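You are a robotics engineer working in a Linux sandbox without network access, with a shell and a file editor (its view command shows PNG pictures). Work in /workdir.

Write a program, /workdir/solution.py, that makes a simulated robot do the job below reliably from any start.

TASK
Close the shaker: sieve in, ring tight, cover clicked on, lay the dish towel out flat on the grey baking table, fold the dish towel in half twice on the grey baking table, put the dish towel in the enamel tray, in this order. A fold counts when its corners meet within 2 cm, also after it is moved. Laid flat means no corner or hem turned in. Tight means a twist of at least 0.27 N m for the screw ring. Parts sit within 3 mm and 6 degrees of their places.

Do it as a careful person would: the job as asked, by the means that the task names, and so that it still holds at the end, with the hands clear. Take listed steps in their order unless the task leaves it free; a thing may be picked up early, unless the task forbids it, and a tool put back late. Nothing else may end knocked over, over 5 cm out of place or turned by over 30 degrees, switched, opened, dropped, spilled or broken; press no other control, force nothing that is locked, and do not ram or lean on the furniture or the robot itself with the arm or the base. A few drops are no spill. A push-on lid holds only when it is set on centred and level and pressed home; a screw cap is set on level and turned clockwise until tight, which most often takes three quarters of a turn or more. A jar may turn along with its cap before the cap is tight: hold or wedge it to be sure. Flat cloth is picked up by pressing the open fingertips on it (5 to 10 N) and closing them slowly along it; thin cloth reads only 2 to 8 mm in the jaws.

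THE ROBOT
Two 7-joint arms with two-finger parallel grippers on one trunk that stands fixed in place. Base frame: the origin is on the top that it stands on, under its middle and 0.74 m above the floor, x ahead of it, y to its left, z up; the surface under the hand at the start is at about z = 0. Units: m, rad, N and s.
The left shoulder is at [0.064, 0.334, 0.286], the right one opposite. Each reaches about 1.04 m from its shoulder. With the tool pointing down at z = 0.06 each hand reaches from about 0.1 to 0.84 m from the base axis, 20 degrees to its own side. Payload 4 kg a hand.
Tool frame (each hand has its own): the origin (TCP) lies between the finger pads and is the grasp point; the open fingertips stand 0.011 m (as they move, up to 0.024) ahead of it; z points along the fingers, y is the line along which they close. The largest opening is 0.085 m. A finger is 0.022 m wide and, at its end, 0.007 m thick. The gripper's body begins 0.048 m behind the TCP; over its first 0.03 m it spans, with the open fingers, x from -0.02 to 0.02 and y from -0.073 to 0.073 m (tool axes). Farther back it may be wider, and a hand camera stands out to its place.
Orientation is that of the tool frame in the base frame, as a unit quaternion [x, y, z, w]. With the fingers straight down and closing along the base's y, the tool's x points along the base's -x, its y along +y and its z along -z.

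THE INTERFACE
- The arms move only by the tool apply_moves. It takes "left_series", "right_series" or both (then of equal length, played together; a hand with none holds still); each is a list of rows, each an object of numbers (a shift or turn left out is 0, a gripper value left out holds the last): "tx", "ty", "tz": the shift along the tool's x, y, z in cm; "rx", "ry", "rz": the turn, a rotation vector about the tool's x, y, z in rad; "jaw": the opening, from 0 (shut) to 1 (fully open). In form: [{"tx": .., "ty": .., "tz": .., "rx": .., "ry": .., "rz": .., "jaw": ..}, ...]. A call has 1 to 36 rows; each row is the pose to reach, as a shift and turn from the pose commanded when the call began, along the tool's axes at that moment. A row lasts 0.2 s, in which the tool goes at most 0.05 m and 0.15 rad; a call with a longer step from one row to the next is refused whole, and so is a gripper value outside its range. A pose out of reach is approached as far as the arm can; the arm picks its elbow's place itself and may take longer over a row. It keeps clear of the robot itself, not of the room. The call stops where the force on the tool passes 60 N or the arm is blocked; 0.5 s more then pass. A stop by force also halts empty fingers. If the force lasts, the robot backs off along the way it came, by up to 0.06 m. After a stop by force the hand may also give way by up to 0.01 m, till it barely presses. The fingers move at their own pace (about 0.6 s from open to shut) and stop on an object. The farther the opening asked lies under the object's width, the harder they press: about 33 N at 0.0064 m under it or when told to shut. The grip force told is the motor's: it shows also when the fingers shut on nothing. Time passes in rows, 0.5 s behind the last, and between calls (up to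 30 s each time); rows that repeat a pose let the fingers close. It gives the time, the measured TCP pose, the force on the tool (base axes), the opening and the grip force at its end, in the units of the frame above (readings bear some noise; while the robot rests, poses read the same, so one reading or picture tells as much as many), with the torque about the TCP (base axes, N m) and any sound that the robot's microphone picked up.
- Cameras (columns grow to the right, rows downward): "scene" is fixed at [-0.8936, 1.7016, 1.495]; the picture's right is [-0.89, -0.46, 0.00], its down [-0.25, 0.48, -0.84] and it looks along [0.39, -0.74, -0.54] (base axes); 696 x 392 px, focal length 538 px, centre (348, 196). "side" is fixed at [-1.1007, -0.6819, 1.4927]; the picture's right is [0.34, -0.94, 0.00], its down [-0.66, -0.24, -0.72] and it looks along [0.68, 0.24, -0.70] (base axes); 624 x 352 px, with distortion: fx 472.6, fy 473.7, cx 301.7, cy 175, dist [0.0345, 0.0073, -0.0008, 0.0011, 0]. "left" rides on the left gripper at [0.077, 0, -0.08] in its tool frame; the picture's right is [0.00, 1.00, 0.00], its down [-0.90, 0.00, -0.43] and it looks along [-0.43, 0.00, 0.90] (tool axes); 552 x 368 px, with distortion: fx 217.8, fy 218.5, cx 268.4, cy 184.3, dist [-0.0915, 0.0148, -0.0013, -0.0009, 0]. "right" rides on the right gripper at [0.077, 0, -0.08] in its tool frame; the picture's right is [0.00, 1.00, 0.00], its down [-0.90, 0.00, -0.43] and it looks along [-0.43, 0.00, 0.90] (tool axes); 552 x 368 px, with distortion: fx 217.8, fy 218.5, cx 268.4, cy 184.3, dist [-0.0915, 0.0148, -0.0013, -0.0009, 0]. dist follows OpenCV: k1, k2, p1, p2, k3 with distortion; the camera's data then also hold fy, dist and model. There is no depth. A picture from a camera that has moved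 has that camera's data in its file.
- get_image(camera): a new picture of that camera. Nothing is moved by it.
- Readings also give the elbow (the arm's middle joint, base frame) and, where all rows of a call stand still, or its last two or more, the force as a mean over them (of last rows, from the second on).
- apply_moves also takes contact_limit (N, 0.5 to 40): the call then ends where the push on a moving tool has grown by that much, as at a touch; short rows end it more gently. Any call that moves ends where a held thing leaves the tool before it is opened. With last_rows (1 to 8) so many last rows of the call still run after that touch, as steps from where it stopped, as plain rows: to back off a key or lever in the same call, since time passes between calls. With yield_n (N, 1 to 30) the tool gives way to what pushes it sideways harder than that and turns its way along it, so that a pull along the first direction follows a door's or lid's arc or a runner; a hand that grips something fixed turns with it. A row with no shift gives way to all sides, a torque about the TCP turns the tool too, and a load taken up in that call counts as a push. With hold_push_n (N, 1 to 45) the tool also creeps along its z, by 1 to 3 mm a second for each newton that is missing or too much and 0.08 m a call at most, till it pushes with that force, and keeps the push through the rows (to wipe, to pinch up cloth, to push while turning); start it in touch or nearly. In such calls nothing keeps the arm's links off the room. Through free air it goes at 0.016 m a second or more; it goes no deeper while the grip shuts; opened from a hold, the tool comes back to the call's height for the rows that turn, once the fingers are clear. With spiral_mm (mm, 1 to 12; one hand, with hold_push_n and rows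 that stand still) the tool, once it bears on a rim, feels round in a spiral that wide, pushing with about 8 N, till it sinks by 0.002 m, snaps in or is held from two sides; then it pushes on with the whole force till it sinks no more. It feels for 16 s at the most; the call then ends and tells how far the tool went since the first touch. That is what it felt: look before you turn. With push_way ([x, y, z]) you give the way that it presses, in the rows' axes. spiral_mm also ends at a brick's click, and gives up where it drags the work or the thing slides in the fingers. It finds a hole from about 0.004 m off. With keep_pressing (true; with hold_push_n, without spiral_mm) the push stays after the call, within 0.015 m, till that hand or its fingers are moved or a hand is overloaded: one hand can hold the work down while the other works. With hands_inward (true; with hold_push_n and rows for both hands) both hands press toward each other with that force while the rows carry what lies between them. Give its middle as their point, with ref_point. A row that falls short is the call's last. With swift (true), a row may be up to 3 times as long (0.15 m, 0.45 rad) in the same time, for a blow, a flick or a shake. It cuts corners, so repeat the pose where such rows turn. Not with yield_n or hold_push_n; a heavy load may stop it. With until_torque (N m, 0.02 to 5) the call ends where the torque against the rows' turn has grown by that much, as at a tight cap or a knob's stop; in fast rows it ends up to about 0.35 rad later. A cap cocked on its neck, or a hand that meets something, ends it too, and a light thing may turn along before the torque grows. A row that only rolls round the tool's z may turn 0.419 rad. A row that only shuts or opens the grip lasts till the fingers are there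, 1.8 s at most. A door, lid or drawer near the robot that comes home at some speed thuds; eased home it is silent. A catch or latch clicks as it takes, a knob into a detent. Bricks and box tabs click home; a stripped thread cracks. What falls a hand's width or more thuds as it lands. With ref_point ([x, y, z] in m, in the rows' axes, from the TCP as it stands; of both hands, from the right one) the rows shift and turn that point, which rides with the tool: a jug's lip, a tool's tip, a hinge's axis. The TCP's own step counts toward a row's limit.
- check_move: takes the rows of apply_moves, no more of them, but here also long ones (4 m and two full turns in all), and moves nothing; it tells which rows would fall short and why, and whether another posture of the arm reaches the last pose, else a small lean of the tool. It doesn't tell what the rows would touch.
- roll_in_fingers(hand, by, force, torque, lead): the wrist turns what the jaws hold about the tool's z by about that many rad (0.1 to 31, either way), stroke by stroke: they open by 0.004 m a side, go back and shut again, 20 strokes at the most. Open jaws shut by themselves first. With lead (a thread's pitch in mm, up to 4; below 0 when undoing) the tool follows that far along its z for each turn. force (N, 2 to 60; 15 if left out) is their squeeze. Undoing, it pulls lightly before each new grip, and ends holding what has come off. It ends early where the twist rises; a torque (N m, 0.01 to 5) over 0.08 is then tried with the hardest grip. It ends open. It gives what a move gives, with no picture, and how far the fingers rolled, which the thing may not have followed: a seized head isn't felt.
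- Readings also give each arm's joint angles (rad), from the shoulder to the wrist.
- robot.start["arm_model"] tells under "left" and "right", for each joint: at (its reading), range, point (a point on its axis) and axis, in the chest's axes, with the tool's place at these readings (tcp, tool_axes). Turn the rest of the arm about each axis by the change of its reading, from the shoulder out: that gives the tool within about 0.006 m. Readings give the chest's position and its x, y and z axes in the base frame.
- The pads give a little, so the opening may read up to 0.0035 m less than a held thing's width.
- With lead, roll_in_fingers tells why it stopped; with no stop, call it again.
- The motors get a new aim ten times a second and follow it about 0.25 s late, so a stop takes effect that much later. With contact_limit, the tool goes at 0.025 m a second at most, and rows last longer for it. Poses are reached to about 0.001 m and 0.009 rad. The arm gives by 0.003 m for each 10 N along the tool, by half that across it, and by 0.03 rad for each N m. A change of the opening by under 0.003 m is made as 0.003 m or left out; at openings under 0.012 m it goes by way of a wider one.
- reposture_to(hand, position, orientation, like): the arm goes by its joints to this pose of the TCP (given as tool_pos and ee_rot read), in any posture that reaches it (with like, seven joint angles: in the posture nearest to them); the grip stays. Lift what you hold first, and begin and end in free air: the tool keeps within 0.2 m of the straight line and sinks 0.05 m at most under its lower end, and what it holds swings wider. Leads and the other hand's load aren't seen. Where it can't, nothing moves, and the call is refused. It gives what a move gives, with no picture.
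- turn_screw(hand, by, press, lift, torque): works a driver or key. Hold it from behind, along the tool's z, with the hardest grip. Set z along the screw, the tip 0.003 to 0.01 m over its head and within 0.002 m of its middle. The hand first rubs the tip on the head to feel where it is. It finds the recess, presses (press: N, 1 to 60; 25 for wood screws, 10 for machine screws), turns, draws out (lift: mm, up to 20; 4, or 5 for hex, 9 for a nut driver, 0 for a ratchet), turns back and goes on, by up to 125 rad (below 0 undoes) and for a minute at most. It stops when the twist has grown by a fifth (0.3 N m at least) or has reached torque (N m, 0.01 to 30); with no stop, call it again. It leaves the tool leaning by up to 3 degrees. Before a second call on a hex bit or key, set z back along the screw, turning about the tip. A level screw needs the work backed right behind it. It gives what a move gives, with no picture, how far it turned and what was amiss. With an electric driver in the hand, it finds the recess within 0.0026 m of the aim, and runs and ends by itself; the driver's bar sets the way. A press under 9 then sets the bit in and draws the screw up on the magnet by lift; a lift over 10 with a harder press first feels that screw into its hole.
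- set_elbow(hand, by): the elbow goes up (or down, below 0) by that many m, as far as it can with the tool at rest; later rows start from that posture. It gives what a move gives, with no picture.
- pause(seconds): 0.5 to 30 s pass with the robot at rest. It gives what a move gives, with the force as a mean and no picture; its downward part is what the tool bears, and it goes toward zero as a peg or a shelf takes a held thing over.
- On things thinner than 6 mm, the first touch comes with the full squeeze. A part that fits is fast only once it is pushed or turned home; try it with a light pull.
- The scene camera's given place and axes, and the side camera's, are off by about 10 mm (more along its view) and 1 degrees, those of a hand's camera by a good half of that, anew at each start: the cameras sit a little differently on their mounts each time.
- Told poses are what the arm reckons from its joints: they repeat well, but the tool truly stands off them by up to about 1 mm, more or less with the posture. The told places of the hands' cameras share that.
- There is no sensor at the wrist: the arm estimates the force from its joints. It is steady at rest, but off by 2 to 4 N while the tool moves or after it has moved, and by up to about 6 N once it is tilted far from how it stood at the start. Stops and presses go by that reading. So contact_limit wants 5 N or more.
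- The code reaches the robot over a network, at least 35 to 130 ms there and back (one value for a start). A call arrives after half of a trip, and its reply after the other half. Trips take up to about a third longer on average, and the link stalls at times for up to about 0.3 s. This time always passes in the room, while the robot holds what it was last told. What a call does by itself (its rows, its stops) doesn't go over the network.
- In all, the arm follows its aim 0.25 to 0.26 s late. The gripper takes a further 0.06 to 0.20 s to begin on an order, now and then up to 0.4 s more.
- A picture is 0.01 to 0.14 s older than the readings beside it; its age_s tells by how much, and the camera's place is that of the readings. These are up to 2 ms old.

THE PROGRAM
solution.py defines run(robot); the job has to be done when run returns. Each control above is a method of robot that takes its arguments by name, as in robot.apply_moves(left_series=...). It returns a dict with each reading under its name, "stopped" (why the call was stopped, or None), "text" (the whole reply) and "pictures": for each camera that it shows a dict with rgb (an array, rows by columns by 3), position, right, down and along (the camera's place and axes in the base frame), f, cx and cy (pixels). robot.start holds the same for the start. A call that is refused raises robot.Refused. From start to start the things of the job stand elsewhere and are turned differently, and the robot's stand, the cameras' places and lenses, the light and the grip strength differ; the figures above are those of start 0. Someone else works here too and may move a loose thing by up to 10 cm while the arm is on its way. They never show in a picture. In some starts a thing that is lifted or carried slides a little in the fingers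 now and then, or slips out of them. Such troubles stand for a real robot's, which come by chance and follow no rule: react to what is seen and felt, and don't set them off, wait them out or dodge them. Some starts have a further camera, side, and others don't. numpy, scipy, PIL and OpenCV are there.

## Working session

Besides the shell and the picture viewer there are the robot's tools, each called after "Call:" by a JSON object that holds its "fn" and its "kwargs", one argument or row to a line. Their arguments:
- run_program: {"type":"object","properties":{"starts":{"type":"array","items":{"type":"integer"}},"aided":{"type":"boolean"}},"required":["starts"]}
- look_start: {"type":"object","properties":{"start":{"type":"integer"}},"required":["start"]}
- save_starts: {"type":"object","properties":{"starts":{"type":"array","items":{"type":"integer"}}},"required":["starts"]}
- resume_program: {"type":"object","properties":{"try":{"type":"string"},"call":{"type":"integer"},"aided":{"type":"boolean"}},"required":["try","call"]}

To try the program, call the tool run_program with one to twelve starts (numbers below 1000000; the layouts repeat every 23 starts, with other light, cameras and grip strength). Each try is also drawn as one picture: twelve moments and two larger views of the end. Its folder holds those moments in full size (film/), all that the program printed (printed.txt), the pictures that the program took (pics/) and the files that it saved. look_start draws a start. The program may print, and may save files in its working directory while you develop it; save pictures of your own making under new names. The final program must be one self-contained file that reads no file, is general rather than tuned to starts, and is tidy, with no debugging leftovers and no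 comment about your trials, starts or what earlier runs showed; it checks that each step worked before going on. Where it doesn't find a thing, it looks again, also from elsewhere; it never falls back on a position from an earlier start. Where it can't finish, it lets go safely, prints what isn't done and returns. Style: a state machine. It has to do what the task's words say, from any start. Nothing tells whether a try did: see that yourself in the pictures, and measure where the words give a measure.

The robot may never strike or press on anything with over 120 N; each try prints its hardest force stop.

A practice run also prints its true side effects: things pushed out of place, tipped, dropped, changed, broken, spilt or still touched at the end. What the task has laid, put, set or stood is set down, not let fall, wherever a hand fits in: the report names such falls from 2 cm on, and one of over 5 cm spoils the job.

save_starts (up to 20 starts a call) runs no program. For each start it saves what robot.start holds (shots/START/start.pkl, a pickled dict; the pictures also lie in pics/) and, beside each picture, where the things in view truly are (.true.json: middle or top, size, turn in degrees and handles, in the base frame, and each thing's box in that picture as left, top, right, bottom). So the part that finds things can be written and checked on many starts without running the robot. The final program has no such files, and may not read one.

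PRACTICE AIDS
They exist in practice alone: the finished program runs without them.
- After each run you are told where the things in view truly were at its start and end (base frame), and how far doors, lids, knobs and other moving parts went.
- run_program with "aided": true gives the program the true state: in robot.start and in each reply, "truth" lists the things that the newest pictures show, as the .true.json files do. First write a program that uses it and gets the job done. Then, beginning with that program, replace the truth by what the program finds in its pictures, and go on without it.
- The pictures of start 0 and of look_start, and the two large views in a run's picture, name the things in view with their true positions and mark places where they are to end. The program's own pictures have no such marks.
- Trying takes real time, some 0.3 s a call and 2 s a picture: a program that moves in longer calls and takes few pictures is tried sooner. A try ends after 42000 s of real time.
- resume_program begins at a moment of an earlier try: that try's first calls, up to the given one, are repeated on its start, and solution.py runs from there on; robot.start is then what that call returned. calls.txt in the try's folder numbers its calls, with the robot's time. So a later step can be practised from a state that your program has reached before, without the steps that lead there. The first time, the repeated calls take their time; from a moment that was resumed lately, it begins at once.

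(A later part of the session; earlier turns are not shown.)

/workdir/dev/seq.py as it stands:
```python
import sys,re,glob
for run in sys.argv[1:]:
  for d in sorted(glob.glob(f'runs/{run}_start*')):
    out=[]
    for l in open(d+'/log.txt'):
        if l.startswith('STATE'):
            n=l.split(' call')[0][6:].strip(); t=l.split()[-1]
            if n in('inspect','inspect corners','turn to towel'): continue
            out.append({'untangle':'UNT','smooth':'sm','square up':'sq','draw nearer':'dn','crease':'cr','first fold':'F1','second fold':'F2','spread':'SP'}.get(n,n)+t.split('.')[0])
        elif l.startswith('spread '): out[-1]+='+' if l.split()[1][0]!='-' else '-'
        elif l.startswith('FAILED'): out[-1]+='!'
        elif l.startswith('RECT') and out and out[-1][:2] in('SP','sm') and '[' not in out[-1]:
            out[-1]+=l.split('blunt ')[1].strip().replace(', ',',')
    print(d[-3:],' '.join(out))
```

```bash
cd /workdir; wc -l src/*.py; cat src/z_main.py
```

```text
   281 src/a_base.py
   160 src/b_view.py
   189 src/c_parts.py
   443 src/d_shaker.py
   260 src/e_sight.py
   606 src/f_towel.py
   233 src/z_main.py
  2172 total


# ---------------------------------------------------------------- the state machine

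State = collections.namedtuple('State', 'action step visits on_failure')
TIME_LIMIT = 2200               # after so many seconds the towel is not laid out any more
TROUBLE = (Failed, ValueError, IndexError, cv2.error)   # the others come of a picture that lacks what was expected


class Job:
    """Each state does one thing and names the next. A failure leads, by way of free hands, to the state's fallback."""

    STEPS = ('sieve in', 'ring tight', 'cover clicked on', 'towel laid flat', 'first fold', 'second fold', 'towel in the tray')

    def __init__(self, robot):
        self.arms = Arms(robot)
        self.eyes = Eyes(self.arms)
        self.shaker = Shaker(self.arms, self.eyes)
        self.spreading = self.folding = None
        self.outline = self.corners = self.hem = self.tray = None   # what was last seen
        self.flaws = None                                           # which corners could not be smoothed
        self.creased = False                                        # whether the flat towel is ready to be folded
        self.pulls = self.tangles = 0                               # attempts in a row to square it up, and to untangle it
        self.visits = collections.Counter()                         # since the towel was last folded
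        self.states = {
            'look round': State(self.look_round, 0, 3, 'look round'),
            'sieve': State(self.sieve, 0, 7, 'sieve'),
            'ring': State(self.ring, 1, 7, 'ring'),
            'cover': State(self.cover, 2, 7, 'cover'),
            'turn to towel': State(self.turn_to_towel, 3, 3, 'turn to towel'),
            'untangle': State(self.untangle, 3, 60, 'inspect'),
            'inspect': State(self.inspect, 3, 400, 'untangle'),
            'spread': State(self.spread, 3, 100, 'inspect'),
            'inspect corners': State(self.inspect_corners, 3, 300, 'inspect'),
            'smooth': State(self.smooth, 3, 100, 'inspect'),
            'draw nearer': State(self.draw_nearer, 3, 60, 'inspect'),
            'square up': State(self.square_up, 3, 100, 'inspect'),
            'crease': State(self.crease, 4, 30, 'inspect'),
            'first fold': State(self.first_fold, 4, 1, 'inspect half'),
            'inspect half': State(self.inspect_half, 4, 6, 'inspect'),
            'draw half nearer': State(self.draw_half_nearer, 5, 2, 'inspect half'),
            'second fold': State(self.second_fold, 5, 2, 'inspect half'),
            'find tray': State(self.find_tray, 6, 12, 'find tray'),
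            'inspect quarter': State(self.inspect_quarter, 5, 12, 'inspect'),
            'put away': State(self.put_away, 6, 6, 'find tray'),
            'inspect tray': State(self.inspect_tray, 6, 1, 'take out'),
            'take out': State(self.take_out, 3, 1, 'inspect'),
        }

    def run(self, name='look round'):
        while name != 'done':
            state = self.states[name]
            self.visits[name] += 1
            say('STATE', name, 'call', self.arms.calls, 't', self.arms.reading['time'])  # DEV
            if name in getattr(self, 'stop', ()) or self.arms.reading['time'] > getattr(self, 'until', 1e9) + 110 * (state.step > 3 and name != 'first fold'): return  # DEV
            too_late = state.step <= self.STEPS.index('towel laid flat') and self.arms.reading['time'] > TIME_LIMIT
            if too_late or self.visits[name] > state.visits:
                return print('Not done:', ', '.join(self.STEPS[state.step:]))
            try:
                name = state.action()
            except TROUBLE as trouble:
                print(f"{name}, at {self.arms.reading['time']:.0f} s: {trouble}")
                say('FAILED', name, trouble)  # DEV
                self.free_hands()
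                name = state.on_failure
        print('Done:', ', '.join(self.STEPS))

    def free_hands(self):
        for _ in range(3):
            try:
                return self.spreading.let_go() if self.spreading else self.shaker.recover()
            except Failed as trouble:
                print(f'letting go: {trouble}')
                say('FAILED letting go', trouble)  # DEV

    # -- the shaker

    def look_round(self):
        self.shaker.prepare()
        return 'sieve'

    def sieve(self):
        self.shaker.put_sieve_in()
        return 'ring'

    def ring(self):
        self.shaker.screw_ring_on()
        return 'cover'

    def cover(self):
        self.shaker.click_cover_on()
        self.arms.posts.append((self.shaker.can + Z * (COVER.seat + COVER.height), RING.radius))
        ring = RING.solid(self.shaker.can + Z * RING.seat, Z)
        self.spreading, self.folding = (kind(self.arms, self.eyes, self.shaker.board, [ring]) for kind in (Spreading, Folding))
        return 'turn to towel'

    # -- laying the towel flat

    def turn_to_towel(self):
        self.spreading.take_posture()
        return 'untangle'

    def untangle(self):
        self.flaws, self.creased, self.tangles = None, False, self.tangles + 1
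        self.spreading.untangle(filter(self.spreading.clear, self.outline.tips()) if self.outline else ())
        return 'inspect'

    def inspect(self):
        self.outline = None
        self.outline = self.spreading.survey()
        self.corners = self.outline.rectangle(LONG, SHORT, 0.025, stretch=(0.06, 0.28))
        if self.corners is not None and self.spreading.in_place(self.corners):
            return 'inspect corners'
        least = np.interp(self.tangles, (1, 4), (0.25, -0.3))
        self.hem = self.outline.long_hem(self.spreading.clear, self.spreading.last_held, least)
        return 'spread' if self.hem else 'untangle'

    def inspect_corners(self):
        """Corners are smoothed where they lie; spreading the towel anew turns up what is tucked under."""
        if self.flaws is None:
            return 'smooth'
        if not self.flaws.any():
            if max(self.corners[1, 0], self.corners[:2, 0].mean()) > Spreading.FARTHEST:
                return 'draw nearer'
            if abs(skew(self.corners)) > 0.003 + 0.001 * self.pulls:
                return 'square up'
            if self.creased:
                return 'first fold'
            if self.outline.rectangle(LONG, SHORT, 0.017, stretch=(0.03, 0.16)) is not None:
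                return 'crease'
        missing = self.outline.bluntness(self.corners)
        tips = [Tip(corner - out * gap, out, PI / 2) for corner, out, gap in zip(self.corners, outward(self.corners), missing)]
        lacks = missing + self.flaws
        self.hem = tips[:2] if lacks[:2].sum() < lacks[2:].sum() else tips[2:]
        return 'spread'

    def spread(self):
        self.flaws, self.creased, self.tangles = None, False, 0
        self.spreading.spread(self.hem, self.outline.centre)
        return 'inspect'

    def smooth(self):
        spots, missing = list(zip(self.corners, outward(self.corners))), self.outline.bluntness(self.corners)
        flaws, most = np.zeros(4, bool), BLUNTEST + 0.001 * np.clip(self.visits['spread'] - 5, 0, 6)
        for hem in ({'left': 1, 'right': 0}, {'left': 2, 'right': 3}):
            seen = self.spreading.smooth(*({h: values[i] for h, i in hem.items()} for values in (spots, missing)), most)
            for hand, index in hem.items():
                flaws[index] = seen[hand].lack > most
        self.flaws = flaws
        return 'inspect'

    def draw_nearer(self):
        self.spreading.draw_nearer(self.corners)
        return 'inspect'

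    def square_up(self):
        self.pulls += 1
        self.spreading.square_up(self.corners)
        return 'inspect'

    # -- folding it and putting it away

    def crease(self):
        self.pulls, self.creased = 2, self.visits['crease'] > 3
        self.folding.crease(self.outline, self.outline.corners((0.012, 0.07)))
        self.creased = True
        return 'inspect'

    def first_fold(self):
        self.flaws, self.pulls = None, 0
        self.visits.clear()
        self.folding.first_fold(self.outline.corners((0.012, 0.07)))
        return 'inspect half'

    def see_packet(self, long, short, height):
        for _ in range(2):
            self.outline = self.folding.survey(self.folding.OVER_PACKET, height)
            self.corners = self.outline.rectangle(long, short, 0.019)
            if self.corners is not None:
                return
        raise Failed('the corners do not meet')

    def tolerance(self):
        """How far apart the corners may lie; while there is time to fold again, a margin is kept for what is hidden."""
        return np.interp(self.arms.reading['time'] - TIME_LIMIT, (-1600, -400), (0.015, 0.02))

    def inspect_half(self):
        self.see_packet(SHORT + 0.004, LONG / 2 - 0.01, 0.004)
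        if self.visits['second fold'] >= self.states['second fold'].visits:
            return 'untangle'
        if self.corners[:, 0].max() > Spreading.FARTHEST + 0.008 and self.visits['draw half nearer'] < 2:
            return 'draw half nearer'
        most = max(self.tolerance(), 0.017)
        self.folding.check_corner('left', self.corners, Y - X, most, near=True, right=True)
        self.folding.check_corner('left', self.corners, Y + X, most, right=True)
        return 'second fold'

    def draw_half_nearer(self):
        self.spreading.draw_packet_nearer(self.corners)
        return 'inspect half'

    def second_fold(self):
        self.folding.second_fold(self.outline.corners((0.012, 0.07)))
        return 'find tray'

    def find_tray(self):
        self.tray = self.folding.find_tray()
        return 'inspect quarter'

    def inspect_quarter(self):
        self.see_packet(LONG / 2, SHORT / 2, 0.008)
        self.folding.check_corner('left', self.corners, Y - X, self.tolerance())
        return 'put away'

    def put_away(self):
        self.folding.put_away(self.corners, self.tray)
        return 'inspect tray'

    def inspect_tray(self):
        self.outline, inside = self.folding.see_in_tray(self.tray)
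        corners = self.outline.rectangle(LONG / 2, SHORT / 2, 0.028)
        if not inside or corners is None:
            raise Failed('the towel does not lie folded inside the tray')
        self.folding.check_corner('right', corners, self.tray.axes @ (X + Y), max(self.tolerance(), 0.017))
        return 'done'

    def take_out(self):
        self.spreading.untangle([Tip(self.outline.centre + Z * 0.005, X, 0)])
        return 'inspect'


def run(robot):
    Job(robot).run()
```

```bash
cd /workdir; sed -n 1,330p src/f_towel.py
```

```text
# ---------------------------------------------------------------- handling the towel

EMPTY = 0.0006                  # jaws that read less hold nothing
THINNEST = 0.0013               # jaws that read less have only nipped the hem
BLUNTEST = 0.0095               # a corner that lacks more of a right angle is turned in
TALLEST = 0.009                 # a corner that stands up higher is bent back


def touching(point, axes, width, clearance, out):
    """Where the TCP stands when the pads are just over a point near an edge of the cloth; `out` leads off the cloth.

    A pitched hand touches with one corner of each pad, which has to be on the cloth as well as the pad's middle.
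    """
    raised = axes[:, 0] * np.clip(0.11 * axes[2, 0], -0.011, 0.011)
    share = np.clip(0.5 - 0.7 * unit(raised) @ out, 0, 1)
    return point + Z * clearance - axes[:, 2] * tip_ahead(width) + raised * (share, share, 1)


def holding(point, axes, width=None):
    """The pose in which the shut fingertips are at a point."""
    return to(point - axes[:, 2] * tip_ahead(0), axes, width)


def leaning(way, angle):
    """The turn that leans a hand's wrist toward a level direction."""
    return turned(np.cross(Z, way) * angle)


def trailing(depth, run):
    """Steps (along, up) that lay hanging cloth down such that its hem is drawn along from the first touch."""
    lying = np.array([length for length in (1e-4, 0.012, 0.03, 0.06, 0.1, 0.15, 0.2) if length < 0.7 * depth])
    pull, hanging = 0.4 * lying, depth - lying
    drawn = (run - depth) * 0.8 * np.minimum(0.3 + lying / 0.02, 1)
    return [*zip(drawn + lying + pull * np.arcsinh(hanging / pull), np.hypot(hanging, pull) - pull), (run, 0.013)]


def outward(corners):
    """The ways in which the corners of a polygon point."""
    sides = unit(np.roll(corners, -1, axis=0) - corners)
    return unit(np.roll(sides, 1, axis=0) - sides)


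def inward_ways(corners, index):
    """The ways from a rectangle's corner along its short side and along its long one."""
    sides = corners[[index - 1, (index + 1) % 4]] - corners[index]
    return unit(sides[np.argsort(norm(sides))])


def off_wall(position):
    """The nearest place in which a hand can turn freely."""
    return np.minimum(position, (0.6, 1, 1))


def off_shoulder(hand, point):
    """The turn that leans a hand far enough from its shoulder to reach down to a point close by it."""
    away = (point - SHOULDER[hand]) * [1, 1, 0]
    return leaning(unit(away), np.clip((0.29 - norm(away)) / 0.3, 0, 0.5))


def yaw_of(axes):
    return heading(axes[:, 1]) - PI / 2


def wrist_roll(hand, position, yaw):
    """About how far the last joint of a hand that points down is from the middle of its range."""
    return wrapped(yaw - PI - heading(position - SHOULDER[hand]))


def pinch_axes(hand, point, way, turn=0.0, posts=()):
    """A hand's axes for a pinch that closes along `way` as nearly as reach allows and can then make that turn."""
    offset, pitch = np.mgrid[-1.5:1.51:0.05, -0.6:0.61:0.025].reshape(2, -1)
    easy = heading(point - SHOULDER[hand]) + PI + 0.4 * SIDE[hand] - turn / 2
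    yaw = easy + wrapped(heading(way) + PI / 2 + offset - easy, PI)
    wrist = norm((point - SHOULDER[hand])[:2] + 0.31 * (np.sin(pitch) * [np.cos(yaw), np.sin(yaw)]).T)
    centres, radii = hand_spheres(-Z * tip_ahead(0), np.eye(3), 0.04)
    wallward = -np.c_[np.cos(yaw) * np.cos(pitch), np.sin(yaw), np.cos(yaw) * np.sin(pitch)]
    body = point[0] + (wallward @ centres.T + radii - 0.07 * centres[:, 2])[:, -10:].max(axis=1)
    trouble = np.abs(wrist - np.clip(wrist, 0.275, 0.7)) + np.maximum(body + 0.016 - WALL_X, 0)
    camera = point[:2] - ((0.077 * np.cos(pitch) - 0.109 * np.sin(pitch)) * [np.cos(yaw), np.sin(yaw)]).T
    for top, radius in posts:
        trouble += np.maximum(radius + 0.042 - norm(camera - top[:2]), 0)
    best = np.argmin(offset ** 2 + pitch ** 2 + 100 * trouble)
    return down(yaw[best], pitch[best])


def corner_keys(spots):
    """Given a point and the way out at a corner for each hand: key poses by the fingertips' inset and height."""
    axes = {h: pinch_axes(h, *spots[h]) for h in spots}

    def key(inset, height, lean=0.0, width=None):
        tilted = {h: leaning(out, lean) @ axes[h] for h, (_, out) in spots.items()}
        return {h: to(touching(point - out * inset, tilted[h], 0, height, out), tilted[h], width)
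                for h, (point, out) in spots.items()}

    return key


class Towel:
    """What all work on the towel shares: looking at it, pinching it up and letting it go."""

    MIDDLE = vec(0.48, 0, 0)    # of the free part of the table in front of both arms
    SURVEY = {h: to((0.49, 0.18 * SIDE[h], 0.28), inward(h, 0), OPEN) for h in HANDS}
    ASIDE = {h: to((0.47, 0.45 * SIDE[h], 0.25), inward(h, 0.6), OPEN) for h in HANDS}

    def __init__(self, arms, eyes, board, red_things):
        self.arms, self.eyes, self.board = arms, eyes, board
        self.red_things = red_things    # outlines of what must not be taken for the towel

    def take_posture(self):
        self.arms.go({h: to(at_height(self.arms.place(h), 0.28), width=OPEN) for h in HANDS})
        for hand in sorted(HANDS, key=lambda h: SIDE[h] * self.arms.place(h)[1]):   # the one more in the way goes first
            self.arms.reposture(hand, *self.SURVEY[hand][:2])

    def approach(self, key):
        """Move empty hands through free air; each wrist turns away from the wall, and the way that it can go."""
        arms, keys = self.arms, [{}, {}, {}, {}]
        for hand, (goal, axes, width) in key.items():
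            start, now = arms.place(hand), arms.axes(hand)
            turn = (wrist_roll(hand, goal, yaw_of(axes)) - wrist_roll(hand, start, yaw_of(now))
                    + heading(goal - SHOULDER[hand]) - heading(start - SHOULDER[hand]))
            swings = max(abs(turn), Rot.from_matrix(now.T @ axes).magnitude()) > 0.3
            if swings and start[0] > 0.6:
                keys[0][hand] = to(off_wall(start))
            if abs(turn) > 2.8:
                keys[1][hand] = to(off_wall(at_height((start + goal) / 2, max(start[2], goal[2]))),
                                   down(yaw_of(now) + turn / 2), width)
            keys[2][hand] = to(off_wall(goal) if swings else goal, axes, width)
            if swings and goal[0] > 0.6:
                keys[3] = key
        for part in filter(None, keys):
            arms.leave(part)

    def outline(self, *hands, centre=MIDDLE, reach=(0.25, 0.38), height=0.002):
        outline = Outline(Plan([self.eyes.look(h) for h in hands], centre, reach, self.red_things, height))
        draw(self.arms, outline)  # DEV
        return outline

    def survey(self, stations=SURVEY, height=0.002):
        """Look down on the working area with both cameras; a flipped wrist or a drifted elbow is set right."""
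        with contextlib.suppress(Failed):
            self.approach(stations)
        for hand, (position, axes, _) in stations.items():
            joints = self.arms.reading[hand + '_joint angles']
            if joints[5] < 0 or abs(joints[2]) > 1.1 or norm(self.arms.place(hand) - position) > 0.01:
                self.arms.reposture(hand, position, axes)
        return self.outline(*HANDS, height=height)

    def find(self):
        """Points of the towel, wherever it lies."""
        stations = [('right', (0.36, -0.22, 0.24), down(1.1 * PI)), *[(h, *self.SURVEY[h][:2]) for h in HANDS],
                    ('right', (0.42, -0.6, 0.28), down(0.8 * PI, 0.1)), ('left', (0.38, 0.3, 0.28), down(PI))]
        for hand, position, axes in stations:
            points = red_patch(self.eyes.look_from(hand, vec(*position), axes), self.red_things)
            if points is not None:
                return points
        raise Failed('the towel was not found')

    def clear(self, tip):
        """Whether the fingers have room round a tip."""
        return (self.board.beyond(tip.place)[0] > 0.04 and tip.place[0] < WALL_X - 0.03
                and all(norm((tip.place - top)[:2]) > radius + 0.075 for top, radius in self.arms.posts))

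    def tip(self, hand):
        """Where a shut hand's fingertips are."""
        return self.arms.place(hand) + self.arms.axes(hand)[:, 2] * tip_ahead(0)

    def holds(self, hand):
        return EMPTY < self.arms.width(hand) < 0.02

    def check_hold(self, *hands):
        for hand in hands:
            if not self.holds(hand):
                raise Failed(f'the {hand} hand does not hold the towel')

    def press(self, spots, openings, push, clearance, step=0.0, anchored=False):
        """Press the fingertips on the cloth and take the jaws through these openings.

        Spots gives a point, the hand's axes and the way out for each hand. The hand tilts so that the outer finger
        is lower by `step`. If anchored, the inner finger stays where it is, and so does the cloth behind it.
        """
        arms, width = self.arms, openings[0]

        def tilted(hand, opening):
            _, axes, out = spots[hand]
            return leaning(out, math.asin(step / (max(opening, 0.016) + 0.004))) @ axes

        def pose(hand, opening):
            drawn_in = max(tip_ahead(width) - tip_ahead(opening), 0)
            shift = tilted(hand, width)[:, 2] * 0.02 - tilted(hand, opening)[:, 2] * (0.02 - drawn_in)
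            return goals[hand] + shift - anchored * spots[hand][2] * (width - opening) / 2, tilted(hand, opening), opening

        goals = {h: touching(spots[h][0], tilted(h, width), width, clearance, spots[h][2]) for h in spots}
        self.approach({h: to(goals[h] + Z * 0.06, tilted(h, width), width) for h in spots})
        arms.leave({h: to(goals[h]) for h in spots})
        rows = {h + '_series': arms.series(h, [pose(h, w) for w in (width, width, *openings)]) for h in spots}
        arms.call('apply_moves', **rows, hold_push_n=push)

    def pinch(self, spots, width, push=7, clearance=0.004, **manner):
        """Pinch the cloth up from the table."""
        self.press(spots, [*np.arange(width, 0.012, -0.01), 0], push, clearance, **manner)
        snap(self.eyes, 'shut', list(spots))  # DEV

    def release(self, *hands, width=0.04):
        """Open these hands where they are and lift them off the cloth."""
        self.arms.leave({**{h: to(width=width) for h in hands}, 'rows': 2})
        self.arms.leave({h: to(self.arms.place(h) + Z * 0.06) for h in hands})

    def check_layers(self, thinnest, thickest):
        """Let go again unless the jaws' openings show the right number of layers; thinnest is given for each hand."""
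        for hand, least in thinnest.items():
            width = self.arms.width(hand)
            if not least < width < thickest:
                self.release(*thinnest, width=0.05)
                raise Failed(f'the {hand} fingers did not get the right layers ({1000 * width:.1f} mm)')

    def bend_back(self, spots, thickest, width=0.055):
        """Grip standing tips over these spots and bend them the other way by peeling them back; tells whether there were any.

        A tip that reads thicker than is given for its hand is gripped double. It would be creased anew, and is let go.
        """
        arms, key = self.arms, corner_keys(spots)
        arms.leave(key(0, 0.003, width=width))
        arms.leave({**key(0, 0.003, width=0), 'rows': 3})
        held = [h for h in spots if self.holds(h) and arms.width(h) < thickest[h]]
        say('BEND', {h: arms.width(h) for h in spots})  # DEV
        if held:
            key = corner_keys({h: spots[h] for h in held})
            with contextlib.suppress(Parted):
                arms.go(key(0.005, 0.02), key(0.04, 0.04, 0.15), key(0.075, 0.02, 0.3), key(0.08, 0.005, 0.3), {'rows': 2},
                        key(0.05, 0.035), key(0.004, 0.014), step=0.02)
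        self.release(*spots, width=0.035)
        return bool(held)

    def let_go(self):
        """Lay down in the working area what the hands still hold, and open them."""
        arms, held = self.arms, [h for h in HANDS if self.holds(h)]
        arms.leave({h: to(at_height(arms.place(h), max(arms.place(h)[2], 0.09)), None, 0 if h in held else 0.04) for h in HANDS})
        if len(held) == 1:
            self.approach({OTHER[held[0]]: self.ASIDE[OTHER[held[0]]]})
            arms.travel(held[0], vec(0.47, 0.28 * SIDE[held[0]], 0.12), inward(held[0], 0))
        if held:
            shift = X * (0.47 - np.mean([arms.place(h)[0] for h in held]))
            arms.leave({h: to(at_height(arms.place(h) + shift, 0.09)) for h in held})
            arms.leave({h: to(at_height(arms.place(h), 0.04)) for h in held})
            self.release(*held)


class Spreading(Towel):
    """Untangles the towel and lays it out flat, with its long sides across in front of the robot."""

    NEAR, FAR = 0.265, 0.69     # between which the towel is laid
    FARTHEST = 0.656            # at which a hand gets between its hem and the wall
    OFFSET = -0.04              # of its middle, such that the right hand reaches its left hem
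    last_held = ()              # where the fingers let it go; the same grip again would keep the same pleats

    def pinch_tips(self, tips, turns, inset=0.012, width=0.046):
        """Pinch up tips of the towel, such that the hands can make these turns afterwards."""
        points = {h: tip.place - tip.out * inset for h, tip in tips.items()}
        self.pinch({h: (points[h], pinch_axes(h, points[h], tip.out, turns[h], self.arms.posts), tip.out)
                    for h, tip in tips.items()}, width, step=0.0012)
        self.arms.leave({h: to(self.arms.place(h) + Z * 0.025) for h in tips})

    def take(self, hand, tip):
        """Grip the towel at a tip, or farther in if the hand stays empty."""
        for inset, width in ((0.011, 0.042), (0.022, 0.07)):
            self.pinch_tips({hand: tip}, {hand: 0}, inset, width)
            if THINNEST < self.arms.width(hand) < 0.012:
                return
            self.release(hand)
        raise Failed('the towel could not be pinched up')

    def take_first(self):
        """Grip the towel by the tip that sticks out farthest; tells with which hand."""
        points = self.find()
        centre = np.median(points, axis=0)
        hand = 'left' if centre[1] > 0.05 else 'right'
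        end = points[np.argmax(norm(points - centre) - 2 * np.maximum(0.2 - points[:, 0], 0))]
        axes = pinch_axes(hand, end, np.cross(Z, end - SHOULDER[hand]))
        self.approach({hand: holding(at_height(end, 0.13), axes, OPEN), OTHER[hand]: self.ASIDE[OTHER[hand]]})
        outline = self.outline(hand, centre=end, reach=(0.2, 0.2))
        tips = [tip for tip in outline.tips() if norm(tip.place - end) < 0.07 and self.clear(tip)]
        if not tips:
            raise Failed('the towel shows no tip')
        tip = max(tips, key=lambda tip: norm(tip.place - centre) - 0.1 * tip.angle)
        say('first', hand, end, tip.place, tip.out, tip.angle)  # DEV
        self.take(hand, tip)
        return hand

    def drag(self, hand):
        """Let the towel hang from one hand and draw it out across the table; gives its outline."""
        arms, other = self.arms, OTHER[hand]

        def pose(y, z, pitch):
            return {hand: to((0.47, SIDE[hand] * y, z), inward(hand, pitch), 0)}

        self.approach({other: self.ASIDE[other]})
        arms.go({hand: to(off_wall(at_height(arms.place(hand), 0.15)), width=0)})
        self.approach(pose(0.1, 0.27, 0.2))
        arms.go(pose(0.05, 0.48, 1.1), pose(-0.2, 0.61, 1.42), pose(-0.28, 0.61, 1.42), soft=3)
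        snap(self.eyes, 'hang', [other])  # DEV
        arms.go(pose(-0.17, 0.55, 1.35), pose(0.1, 0.29, 1.0), {**pose(0.34, 0.06, 0.6), other: self.SURVEY[other]},
                pose(0.4, 0.04, 0.6), soft=3)
        self.check_hold(hand)
        return self.outline(other)

    def untangle(self, tips=()):
        """Hand over hand until two opposite corners are held, then lay the towel out by them."""
        arms, tip = self.arms, min(tips, key=lambda tip: tip.angle, default=None)
        if tip is None:
            hand = self.take_first()
        else:
            hand = 'left' if tip.place[1] > 0 else 'right'
            self.approach({OTHER[hand]: self.ASIDE[OTHER[hand]]})
            self.take(hand, tip)
        for least in (0.55, 0.44, 0.44, 0):
            tips, other = self.drag(hand).tips(), OTHER[hand]
            if not tips:
                raise Failed("the towel's tail is not in view")
            tail = max(tips, key=lambda tip: norm(tip.place - arms.place(hand)))
            length = norm((tail.place - arms.place(hand))[:2])
            say('tail', tail.place, tail.angle, 'length', length)  # DEV
            self.take(other, tail)
            if length > least:
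                return self.lay_out({h: inward(h, 0) for h in HANDS}, 1, 0.28, 0.28)
            self.release(hand)
            hand = other

    def spread(self, ends, centre):
```

```bash
cd /workdir; sed -n 330,606p src/f_towel.py
```

```text
    def spread(self, ends, centre):
        """Lift the towel by the ends of a long hem and lay it out with the other side up."""
        tips = dict(zip(HANDS, sorted(ends, key=lambda end: -end.place[1])))
        way = np.sign(np.cross(centre - tips['right'].place, tips['left'].place - tips['right'].place)[2])
        turns = {h: wrapped(heading(vec(-way, -SIDE[h])) - heading(tips[h].out)) for h in HANDS}
        say('spread', way, turns)  # DEV
        self.pinch_tips(tips, turns)
        self.check_layers(dict.fromkeys(HANDS, THINNEST), 0.005)
        yaws = {h: yaw_of(self.arms.axes(h)) + turns[h] for h in HANDS}
        self.lay_out({h: down(yaws[h] + wrapped(-way * SIDE[h] * PI / 4 - yaws[h], PI)) for h in HANDS},
                     way, 0.26, 0.32, self.OFFSET)

    def lay_out(self, upright, way, widest, depth, offset=0.0):
        """Let the towel hang between the hands, `depth` long, and lay it down along x, this way."""
        arms, start = self.arms, self.NEAR if way > 0 else self.FAR
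        half = min(widest, norm((arms.place('left') - arms.place('right'))[:2]) / 2 - 0.01)

        def both(run, z, aside=0.0, width=0):
            x = start + way * run
            lean = leaning(-X, np.interp(x, (0.3, 0.6, 0.7), (-0.15, 0.2 + 0.4 * z, 0.35 + 1.1 * z)))
            return {h: holding(vec(x, offset + SIDE[h] * (half + aside), z), lean @ leaning(Y * SIDE[h], 0.5) @ upright[h], width)
                    for h in HANDS}

        arms.go({h: to(off_wall(at_height(arms.place(h), 0.1))) for h in HANDS}, both(0.2, 0.28), both(0.08, 0.37), both(0, 0.37), soft=3)
        self.check_hold(*HANDS)
        arms.go(both(0, 0.37, widest - half), step=0.003, contact_limit=6)
        half = (self.tip('left') - self.tip('right'))[1] / 2 - 0.003
        snap(self.eyes, 'taut', ['left'])  # DEV
        run = depth + 0.04
        arms.go(both(0, depth + 0.015), *[both(*step) for step in trailing(depth, run)], soft=3)
        self.check_hold(*HANDS)
        self.last_held = [self.tip(h) for h in HANDS]
        snap(self.eyes, 'laid')  # DEV
        arms.go({**both(run, 0.016, 0, 0.03), 'rows': 2})
        arms.leave(both(run, 0.07, 0.02, None))

    def in_place(self, corners):
        """Whether the towel lies such that both hands can work on it."""
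        return (unit(corners[1] - corners[0])[1] > 0.97 and -0.07 < corners[:, 1].mean() < 0.04
                and self.NEAR < corners[:, 0].min() and corners[:, 0].max() < 0.695)

    def slide(self, spots, shifts):
        """Press on the towel by two corners with shut fingers, and slide each over the table."""
        arms, key = self.arms, corner_keys(spots)
        self.approach(key(0.05, 0.05, width=0))
        arms.leave(key(0.05, 0.003))
        rows = {h + '_series': arms.series(h, [to(place + shifts[h] * share, axes) for share in np.clip(np.arange(-3, 8) / 5, 0, 1)])
                for h, (place, axes, _) in key(0.05, 0.003).items()}
        arms.call('apply_moves', **rows, hold_push_n=14)
        arms.leave({h: to(arms.place(h) + Z * 0.05) for h in spots})

    def draw_nearer(self, corners):
        outs, shift = outward(corners), unit(corners[2] - corners[1]) * (corners[:, 0].max() - self.FARTHEST + 0.018)
        self.slide({'left': (corners[2], outs[2]), 'right': (corners[3], outs[3])}, {h: shift + Y * SIDE[h] * 0.002 for h in HANDS})

    def draw_packet_nearer(self, corners):
        middle = corners[np.argsort(corners[:, 0])[:2]].mean(axis=0)
        self.slide({'left': (middle, -X)}, {'left': X * (self.FARTHEST - 0.008 - corners[:, 0].max())})

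    def square_up(self, corners):
        """Take the skew out of the weave by drawing the ends of the shorter diagonal apart."""
        left, right = corners[[1, 3] if skew(corners) > 0 else [2, 0]]
        out, pull = unit(left - right), 0.0032 + 0.36 * abs(skew(corners))
        self.slide({'left': (left, out), 'right': (right, -out)}, {'left': out * pull, 'right': -out * pull})

    def size_up(self, spots):
        """Look at corners from over the towel and from straight above: a tip that stands up shifts between the views."""
        key, sights = corner_keys(spots), {h: [] for h in spots}
        for move, inset in ((self.approach, 0.125), (self.arms.leave, 0.008)):
            move(key(inset, 0.04, width=0.06))
            for hand, (corner, out) in spots.items():
                view = self.eyes.look(hand)
                ahead, aside = cloth_near(view, corner, out, self.red_things)
                reach, blunt = ahead.max(), apex(ahead, aside)[0] - ahead.max()
                sights[hand].append((reach, blunt, (corner + out * reach - view.place) @ out / view.place[2]))
        found = {}
        for hand, (corner, out) in spots.items():
            (reach, own_reach), (_, blunt), slants = np.transpose(sights[hand])
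            height = (reach - own_reach) / (slants[0] - slants[1])
            found[hand] = Corner(corner + out * own_reach, height, blunt, max(blunt, -own_reach - 0.004))
            say('CORNER', hand, mm(corner[:2]), 'reach', mm([reach, own_reach]), 'lack', round(blunt * 1000, 1), 'height', mm(height), 'true', nearest_corner(self.arms, corner, out))  # DEV
        return found

    def wipe(self, hand, spot, missing):
        """Wipe a corner outward, which opens it if it lies turned over on top, and press it down."""
        key, start = corner_keys({hand: spot}), 0.045 + 2 * min(missing, 0.06)
        say('WIPE', hand)  # DEV
        self.approach(key(start, 0.05, width=0))
        for step in (key(start, 0.0045), {**key(0.008, 0.004), 'rows': 6}, {**key(0.008, -0.001), 'rows': 2}, key(0.008, 0.05)):
            self.arms.leave(step)

    def smooth(self, spots, missing, most):
        """Work on two corners, one for each hand, while they stand too tall or lack more than `most`, and get better."""
        seen, flaw, wiped = {}, dict.fromkeys(spots, 1.0), set()
        to_wipe = {h: missing[h] for h in spots if missing[h] > 0.025}
        while spots:
            for hand, lack in to_wipe.items():
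                self.wipe(hand, spots[hand], lack)
                wiped.add(hand)
            seen.update(self.size_up(spots))
            flawed = {h: seen[h] for h in spots if seen[h].lack > most or seen[h].height > TALLEST}
            before, flaw = flaw, {h: c.lack + c.height for h, c in flawed.items()}
            to_bend = {h: c for h, c in flawed.items()
                       if c.lack < 0.03 and (c.blunt > most or c.height > 0.005) and flaw[h] < before[h] - 0.003}
            to_wipe = {h: c.lack for h, c in flawed.items()
                       if h not in {*to_bend, *wiped} and c.lack > most and (c.blunt < most or c.height > 0.004)}
            if to_bend:
                slight = {h: c.blunt < BLUNTEST for h, c in to_bend.items()}
                self.bend_back({h: (c.tip - spots[h][1] * np.clip(c.height, 0.004, 0.005 if slight[h] else 0.02), spots[h][1])
                                for h, c in to_bend.items()}, {h: 0.00155 if slight[h] else 0.00175 for h in to_bend})
            spots = {h: spots[h] for h in {**to_bend, **to_wipe}}
        return seen


class Folding(Towel):
    """Folds the towel by carrying one edge over onto the opposite one, and draws it into the tray."""

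    DEPTH = 0.035               # how much of an edge the jaws take in
    INSET = 0.037               # how far from a corner they take it
    OVER_PACKET = {h: to(position - Y * 0.08, axes, OPEN) for h, (position, axes, _) in Towel.SURVEY.items()}
    AT_FAR_HEM = down(-PI / 2)
    OVER_TRAY = [to(position, down(yaw * PI), OPEN)
                 for position, yaw in (((0.2, -0.63, 0.31), 0.8), ((0.36, -0.6, 0.33), 1), ((0.2, -0.74, 0.3), 0.6))]
    pale = None                 # whether the far hem and the left one end in a pale stripe

    def scoop(self, edges, layers):
        """Turn up edges of the cloth between the jaws; edges gives a point, the hand's axes and the way out for each hand."""
        spots = {h: (point - out * (self.DEPTH - 0.013) / 2, axes, out) for h, (point, axes, out) in edges.items()}
        self.pinch(spots, self.DEPTH + 0.013, 9, 0.003 + 0.0012 * layers, step=0.001 * layers - 0.0004, anchored=True)
        self.arms.leave({h: holding(at_height(self.tip(h) - out * 0.003, 0.018), axes, 0) for h, (_, axes, out) in edges.items()})
        snap(self.eyes, 'lifted', list(edges))  # DEV
        self.check_layers(dict.fromkeys(edges, EMPTY), 0.011 + 0.002 * layers)

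    def stretch(self, edges, layers):
        """Pin the layers with the inner finger and stroke the top one out with the other, which unrolls its hem."""
        spots = {h: (point - out * (OPEN - 0.007), axes, out) for h, (point, axes, out) in edges.items()}
        self.press(spots, np.linspace(0.014, OPEN, 9), 7, 0.003 + 0.0012 * layers, step=-0.003, anchored=True)
        self.arms.leave({h: to(self.arms.place(h) + Z * 0.06) for h in edges})
        snap(self.eyes, 'stretched', ['left'])  # DEV

    def sight(self, hand, corner, out):
        """How far a corner under this hand lies from where it was thought to be."""
        try:
            return apex(*cloth_near(self.eyes.look(hand), corner, out, self.red_things)) @ [out, np.cross(Z, out)]
        except Failed:
            return np.zeros(3)

    def fold(self, edge, goal, leading, grips, draw, layers, allowance, splay=0.0):
        """Carry an edge over onto another; each is given by its corners for the left hand and the right one.

        The hands first draw the towel back. On the way the wrists are splayed to keep the arms apart. Over the goal
        the hands aim anew, along the edge by the leading hand's corner. At last they stroke the edge out.
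        """
        arms, lines, index = self.arms, [unit(left - right) for left, right in (edge, goal)], HANDS.index(leading)
        way, yaws, depth = unit((goal - edge).sum(axis=0)), [wrapped(heading(line), PI / 2) for line in lines], self.DEPTH
        self.scoop({h: (corner - lines[0] * SIDE[h] * self.INSET, turned(Z * yaws[0]) @ grip, -way)
                    for h, corner, grip in zip(HANDS, edge, grips)}, layers)
        spans, goal = vec(*[(self.tip(h) - edge[index]) @ lines[0] for h in HANDS])[:, None], goal - way * draw
        starts, ends = edge[index] + spans * lines[0] + way * (depth - draw), goal[index] + spans * lines[1] - way * depth
        radius, outs = norm(ends - starts).mean() / 2, [unit(way + lines[1] * SIDE[h]) for h in HANDS]

        def both(share, z, lean, ahead=0.0, width=0):
            turn, apart = turned(Z * np.interp(share, (0, 1), yaws)), splay * np.interp(share, (0, 0.15, 0.55, 0.89), (0, 1, 1, 0))
            return {h: holding(at_height(start + (end - start) * share + way * ahead, z),
                               leaning(way, lean + SIDE[h] * apart) @ turn @ grip, width)
                    for h, start, end, grip in zip(HANDS, starts, ends, grips)}

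        if draw > 0:
            arms.go(both(0, 0.016, 0), step=0.012)
        arc = (0.15, 0.44), (0.35, 0.74), (0.55, 0.81), (0.775, 0.66), (0.89, 0.38)
        arms.go(*[both(u, rise * radius, 0) for u, rise in arc], both(1, 0.035, 0.1, -0.02), soft=3)
        found = np.array([self.sight(*corner) for corner in zip(HANDS, goal, outs)])
        shifts = (found @ way)[:, None] * way + found[index] @ lines[1] * lines[1]
        say('SHIFT', mm(found), 'corners', mm(goal + shifts))  # DEV
        gaps(arms, 'hover')  # DEV
        ends += shifts + allowance
        arms.go(both(1, 0.01 + 0.002 * layers, 0.15), step=0.015)
        self.check_hold(*HANDS)
        snap(self.eyes, 'landed', ['left'])  # DEV
        arms.leave({**both(1, 0.02, 0.15, 0.008, 0.04), 'rows': 3})
        arms.leave(both(1, 0.022, 0, 0.03, None), both(1, 0.07, 0, 0.03, None), step=0.02)
        snap(self.eyes, 'stroked', ['left'])  # DEV
        self.stretch({h: (end + way * depth, turned(Z * yaws[1]) @ grip, way) for h, end, grip in zip(HANDS, ends, grips)}, 2 * layers)

    def crease(self, outline, corners):
        """Raise a ridge where the lower layer is to be gripped later; lying flat, it would slide off under the upper one."""
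        self.pale = outline.pale_hems(corners)
        across, along = inward_ways(corners, 1)
        edge = {'left': (corners[1] + along * self.INSET, turned(Z * heading(-across)) @ self.AT_FAR_HEM, -across)}
        self.scoop(edge, 1)
        self.release('left')
        _, far, near, _ = self.survey().corners((0.012, 0.07))
        if norm(far - near) < SHORT - 0.013:    # the ridge has stayed shut as a pleat
            self.stretch(edge, 1)

    def first_fold(self, corners):
        """The right hem goes onto the left one. The arms cross closely, so they begin in their plain postures."""
        for hand in HANDS:
            self.arms.reposture(hand, *self.SURVEY[hand][:2])
        grips = down(PI), down(PI, (max(corners[1, 0], corners[0, 0] - 0.02) - 0.53) / 0.32)
        self.approach({'right': holding(at_height(corners[0] - X * self.INSET, 0.07), grips[1], 0.048)})
        self.fold(corners[[3, 0]], corners[[2, 1]], 'right', grips, max(corners[1, 1] - 0.21, 0), 1, Y * 0.004, 0.2)

    def second_fold(self, corners):
        """The far hems go onto the near ones; the four corners end up at the near left."""
        near, far = (pair[np.argsort(-pair[:, 1])] for pair in corners[np.argsort(corners[:, 0])].reshape(2, 2, 3))
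        self.fold(far, near, 'left', [self.AT_FAR_HEM] * 2, 0, 2, vec(0.004, 0.005, 0))

    def check_corner(self, hand, corners, toward, most, near=False, right=False):
        """Look from close above whether the towel's own corners meet at that corner of the packet which lies toward here.

        The top layer ends there in the flat towel's far hem and its left one, unless near or right say otherwise.
        """
        index = np.argmax(corners @ toward)
        corner, out, ways = corners[index], outward(corners)[index], inward_ways(corners, index)[::-1 if right else 1]
        axes = off_shoulder(hand, corner - out * 0.077) @ down(heading(out) + PI)
        before = to(self.arms.place(hand), self.arms.axes(hand))
        self.approach({hand: to(corner + Z * 0.144 - axes @ (0.077, 0, -0.08), axes, OPEN)})
        view = self.eyes.look(hand)
        self.approach({hand: before})
        tips, match = stack_corners(view, corner + Z * 0.004, ways, self.pale ^ (near, right), self.red_things)
        gap = norm(tips[:, None] - tips).max()
        say('STAGGER', hand, mm(gap), mm(tips), mm(corner), np.round(ways, 3).tolist(), 'match %.2f' % match, 'pale', *(self.pale ^ (near, right)) * 1)  # DEV
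        if getattr(self, 'lax', 0) and (gap < 0.026 and match > 0.5 or not right): return  # DEV
        if gap > most:
            raise Failed(f'the corners lie {1000 * gap:.0f} mm apart')
        if match < np.interp(most, (0.015, 0.02), (0.79, 0.7)):
            raise Failed('a hem lies rolled or pleated')

    def find_tray(self):
        views = []
        for station in self.OVER_TRAY:
            self.approach({**self.SURVEY, 'right': station})
            views.append(self.eyes.look('right'))
            try:
                return Tray(views)
            except Failed:
                pass
        raise Failed('the tray was not found')

    @staticmethod
    def tow_path(tip, ahead, tray):
        """The way for the towing fingers, from a curve for the point 0.2 m behind them that the towel turns about."""
        trail = tray.axes @ turned(Z * np.interp(heading(tray.axes[:, 0]), (-0.2, 0), (0.75, 0.63)))[:, 0]
        ends = at_height(tip - ahead * 0.225, 0), tray.centre - tray.axes @ (0.089, 0.056, 0) + trail * 0.2
        curve, shares = CubicHermiteSpline((0, 1), ends, (ahead * 0.62, trail * -0.62)), np.linspace(0.08, 1, 14)
        return curve(shares) + 0.2 * unit(curve(shares, 1)), unit(curve(shares, 1))

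    def put_away(self, corners, tray):
        """Grip all layers at the corner where the creases meet, and tow the towel over the table into the tray."""
        arms, index = self.arms, np.argmax(corners @ (1, -1, 0))
        tip, out = corners[index], outward(corners)[index]
        axes = pinch_axes('right', tip, out, -1.5)
        self.pinch({'right': (tip - out * 0.0255, axes, out)}, 0.065, 8, 0.008, step=0.0048)
        self.check_layers({'right': THINNEST}, 0.018)
        keys = [holding(at_height(tip - out * 0.01, 0.021), axes, 0)]
        ahead = unit(tip - corners[index - 2])
        points, ways = self.tow_path(tip, ahead, tray)
        for point, way in zip(points, ways):
            height = min(np.interp(tray.beyond(point), (0.03, 0.16), (0.09, 0.022)), 0.04 + 0.7 * norm(point - points[-1]))
            spin = turned(Z * (heading(way) - heading(ahead)))
            keys.append(holding(at_height(point, height), off_shoulder('right', point) @ spin @ axes))
        arms.move('right', *keys, to(keys[-1][0] - Z * 0.024), soft=3)
        self.check_hold('right')
        snap(self.eyes, 'towed', ['right'])  # DEV
        self.release('right', width=0.03)

    def see_in_tray(self, tray):
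        """The towel's outline in the tray, and whether all of it lies inside the rim."""
        self.approach({'right': self.OVER_TRAY[0]})
        view = self.eyes.look('right')
        with contextlib.suppress(Failed):
            tray = Tray([view])
        over_rim, lying = (Outline(Plan([view], tray.centre, (0.26, 0.26), height=height)) for height in (Tray.RIM, 0.012))
        draw(self.arms, lying)  # DEV
        say('INSIDE', tray.beyond(over_rim.points).max())  # DEV
        return lying, tray.beyond(over_rim.points).max() < 0.012
```

```bash
cd /workdir; python3 dev/seq.py 143 2>&1 | cut -c1-900; grep -H "FAILED" runs/143_start*/log.txt | sed 's/runs.143_start//; s/.log.txt//' | cut -c1-150
```

```text
200 UNT17 SP105+ SP144+[3,22,5,5] sm170[3,16,5,4] SP219+[15,5,12,5] sm243[5,6,13,4] dn275 sq285 cr300 sq313 F1329 inspect half362 F2375 find tray402 inspect quarter406 put away415 inspect tray433 donedone take out444 SP519- UNT544
201 UNT17! UNT117 SP204+[4,15,7,6] SP248+[6,6,7,9] sm281[6,5,8,9] cr298 dn311 F1321 inspect half354 F2369 find tray396 inspect quarter401 put away410 inspect tray433 donedone take out444 SP537+
202 UNT27! UNT90 SP164+ UNT204 UNT255 SP340+[31,2,9,4] sm380[5,1,8,6] SP417+[1,18,0,17] sm454[1,7,0,18] SP504-[11,3,3,4] sm538
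203 UNT18 SP111+! SP139+[1,13,11,15] SP172+[23,3,11,8] sm209[4,6,12,6] SP260-[9,12,4,1] sm291[9,5,5,1] cr331 F1344 inspect half383 draw half nearer387 inspect half399 F2416 find tray446 inspect quarter450 put away460 inspect tray480 donedone take out490
204 UNT17 SP101+ UNT139 SP191+[5,5,5,27] sm228[5,5,6,33] SP254-[26,6,16,2] sm282[6,5,3,4] sq336 cr351 F1364 inspect half398! UNT410 UNT496 SP547+
205 UNT16 SP105+ SP137- SP173-![47,31,28,108] UNT208 SP285+[21,7,4,1] sm319[21,6,4,2] SP382+[2,13,3,15] sm417[3,5,3,15] SP477-[19,10,9,4] sm506[15,9,3,4]
206 UNT16 SP91+[12,8,8,5] sm131[5,8,8,5] dn159 sq169 cr184 sq196 F1211 inspect half243 F2257 find tray282 inspect quarter287 put away296 inspect tray315 donedone take out324 SP406+ SP443+[11,22,7,0] sm483[11,8,7,0] sq513 dn528 sq538 sq553
207 UNT16 SP69+! SP94+! SP119+! SP144+[2,9,10,4] SP184+[12,7,12,9] sm221[3,7,16,7] SP284-[6,11,4,14] sm320[5,5,4,9] sq396 cr414 F1427 inspect half460 F2476 find tray504 inspect quarter509 put away518 inspect tray541 donedone take out550
208 UNT17 SP130+! SP159+[22,4,14,8] SP196+[4,4,4,19] sm226[3,4,4,21] SP261-[20,7,16,0] sm290[6,7,6,2] cr339 F1352 inspect half385! UNT397 SP544+
209 UNT17 SP101+![24,21,73,13] UNT146 SP223+! SP250+ SP290+[3,17,1,17] sm330[2,11,1,22] SP380-[22,2,25,4] sm411[8,2,15,5] SP485-![12,4,16,6] sm506[13,4,17,7] SP544-!
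210 UNT17 UNT92 SP169+[16,8,21,10] SP210-[10,26,7,12] SP241+[16,2,22,8] sm286[5,5,4,4] dn360 dn370 SP380-![12,12,5,4] sm399[3,12,5,3] dn453 SP463-[9,17,7,7] sm492[9,17,7,0] SP536+
211 UNT15 SP104+[9,3,9,9] SP144+[6,14,4,15] sm173[5,7,3,24] SP250-[19,5,15,2] sm275[6,4,10,4] cr324 F1336 inspect half371 F2385 find tray412 inspect quarter416 put away426 inspect tray448 donedone take out458 UNT545
201:FAILED untangle stopped in row 10 (left hand): the held thing left the tool; the commanded pose is now the measured one
202:FAILED untangle the left hand does not hold the towel
203:FAILED spread the right fingers did not get the right layers (7.6 mm)
204:FAILED inspect half the corners lie 33 mm apart
205:FAILED spread the left hand does not hold the towel
207:FAILED spread the right fingers did not get the right layers (11.6 mm)
207:FAILED spread the right fingers did not get the right layers (12.5 mm)
207:FAILED spread the right fingers did not get the right layers (11.9 mm)
208:FAILED spread the right fingers did not get the right layers (11.6 mm)
208:FAILED inspect half a hem lies rolled or pleated
209:FAILED spread a pose was out of reach
209:FAILED spread the right fingers did not get the right layers (10.8 mm)
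209:FAILED spread the left fingers did not get the right layers (0.0 mm)
209:FAILED spread the left fingers did not get the right layers (0.0 mm)
210:FAILED spread the left fingers did not get the right layers (0.0 mm)
```

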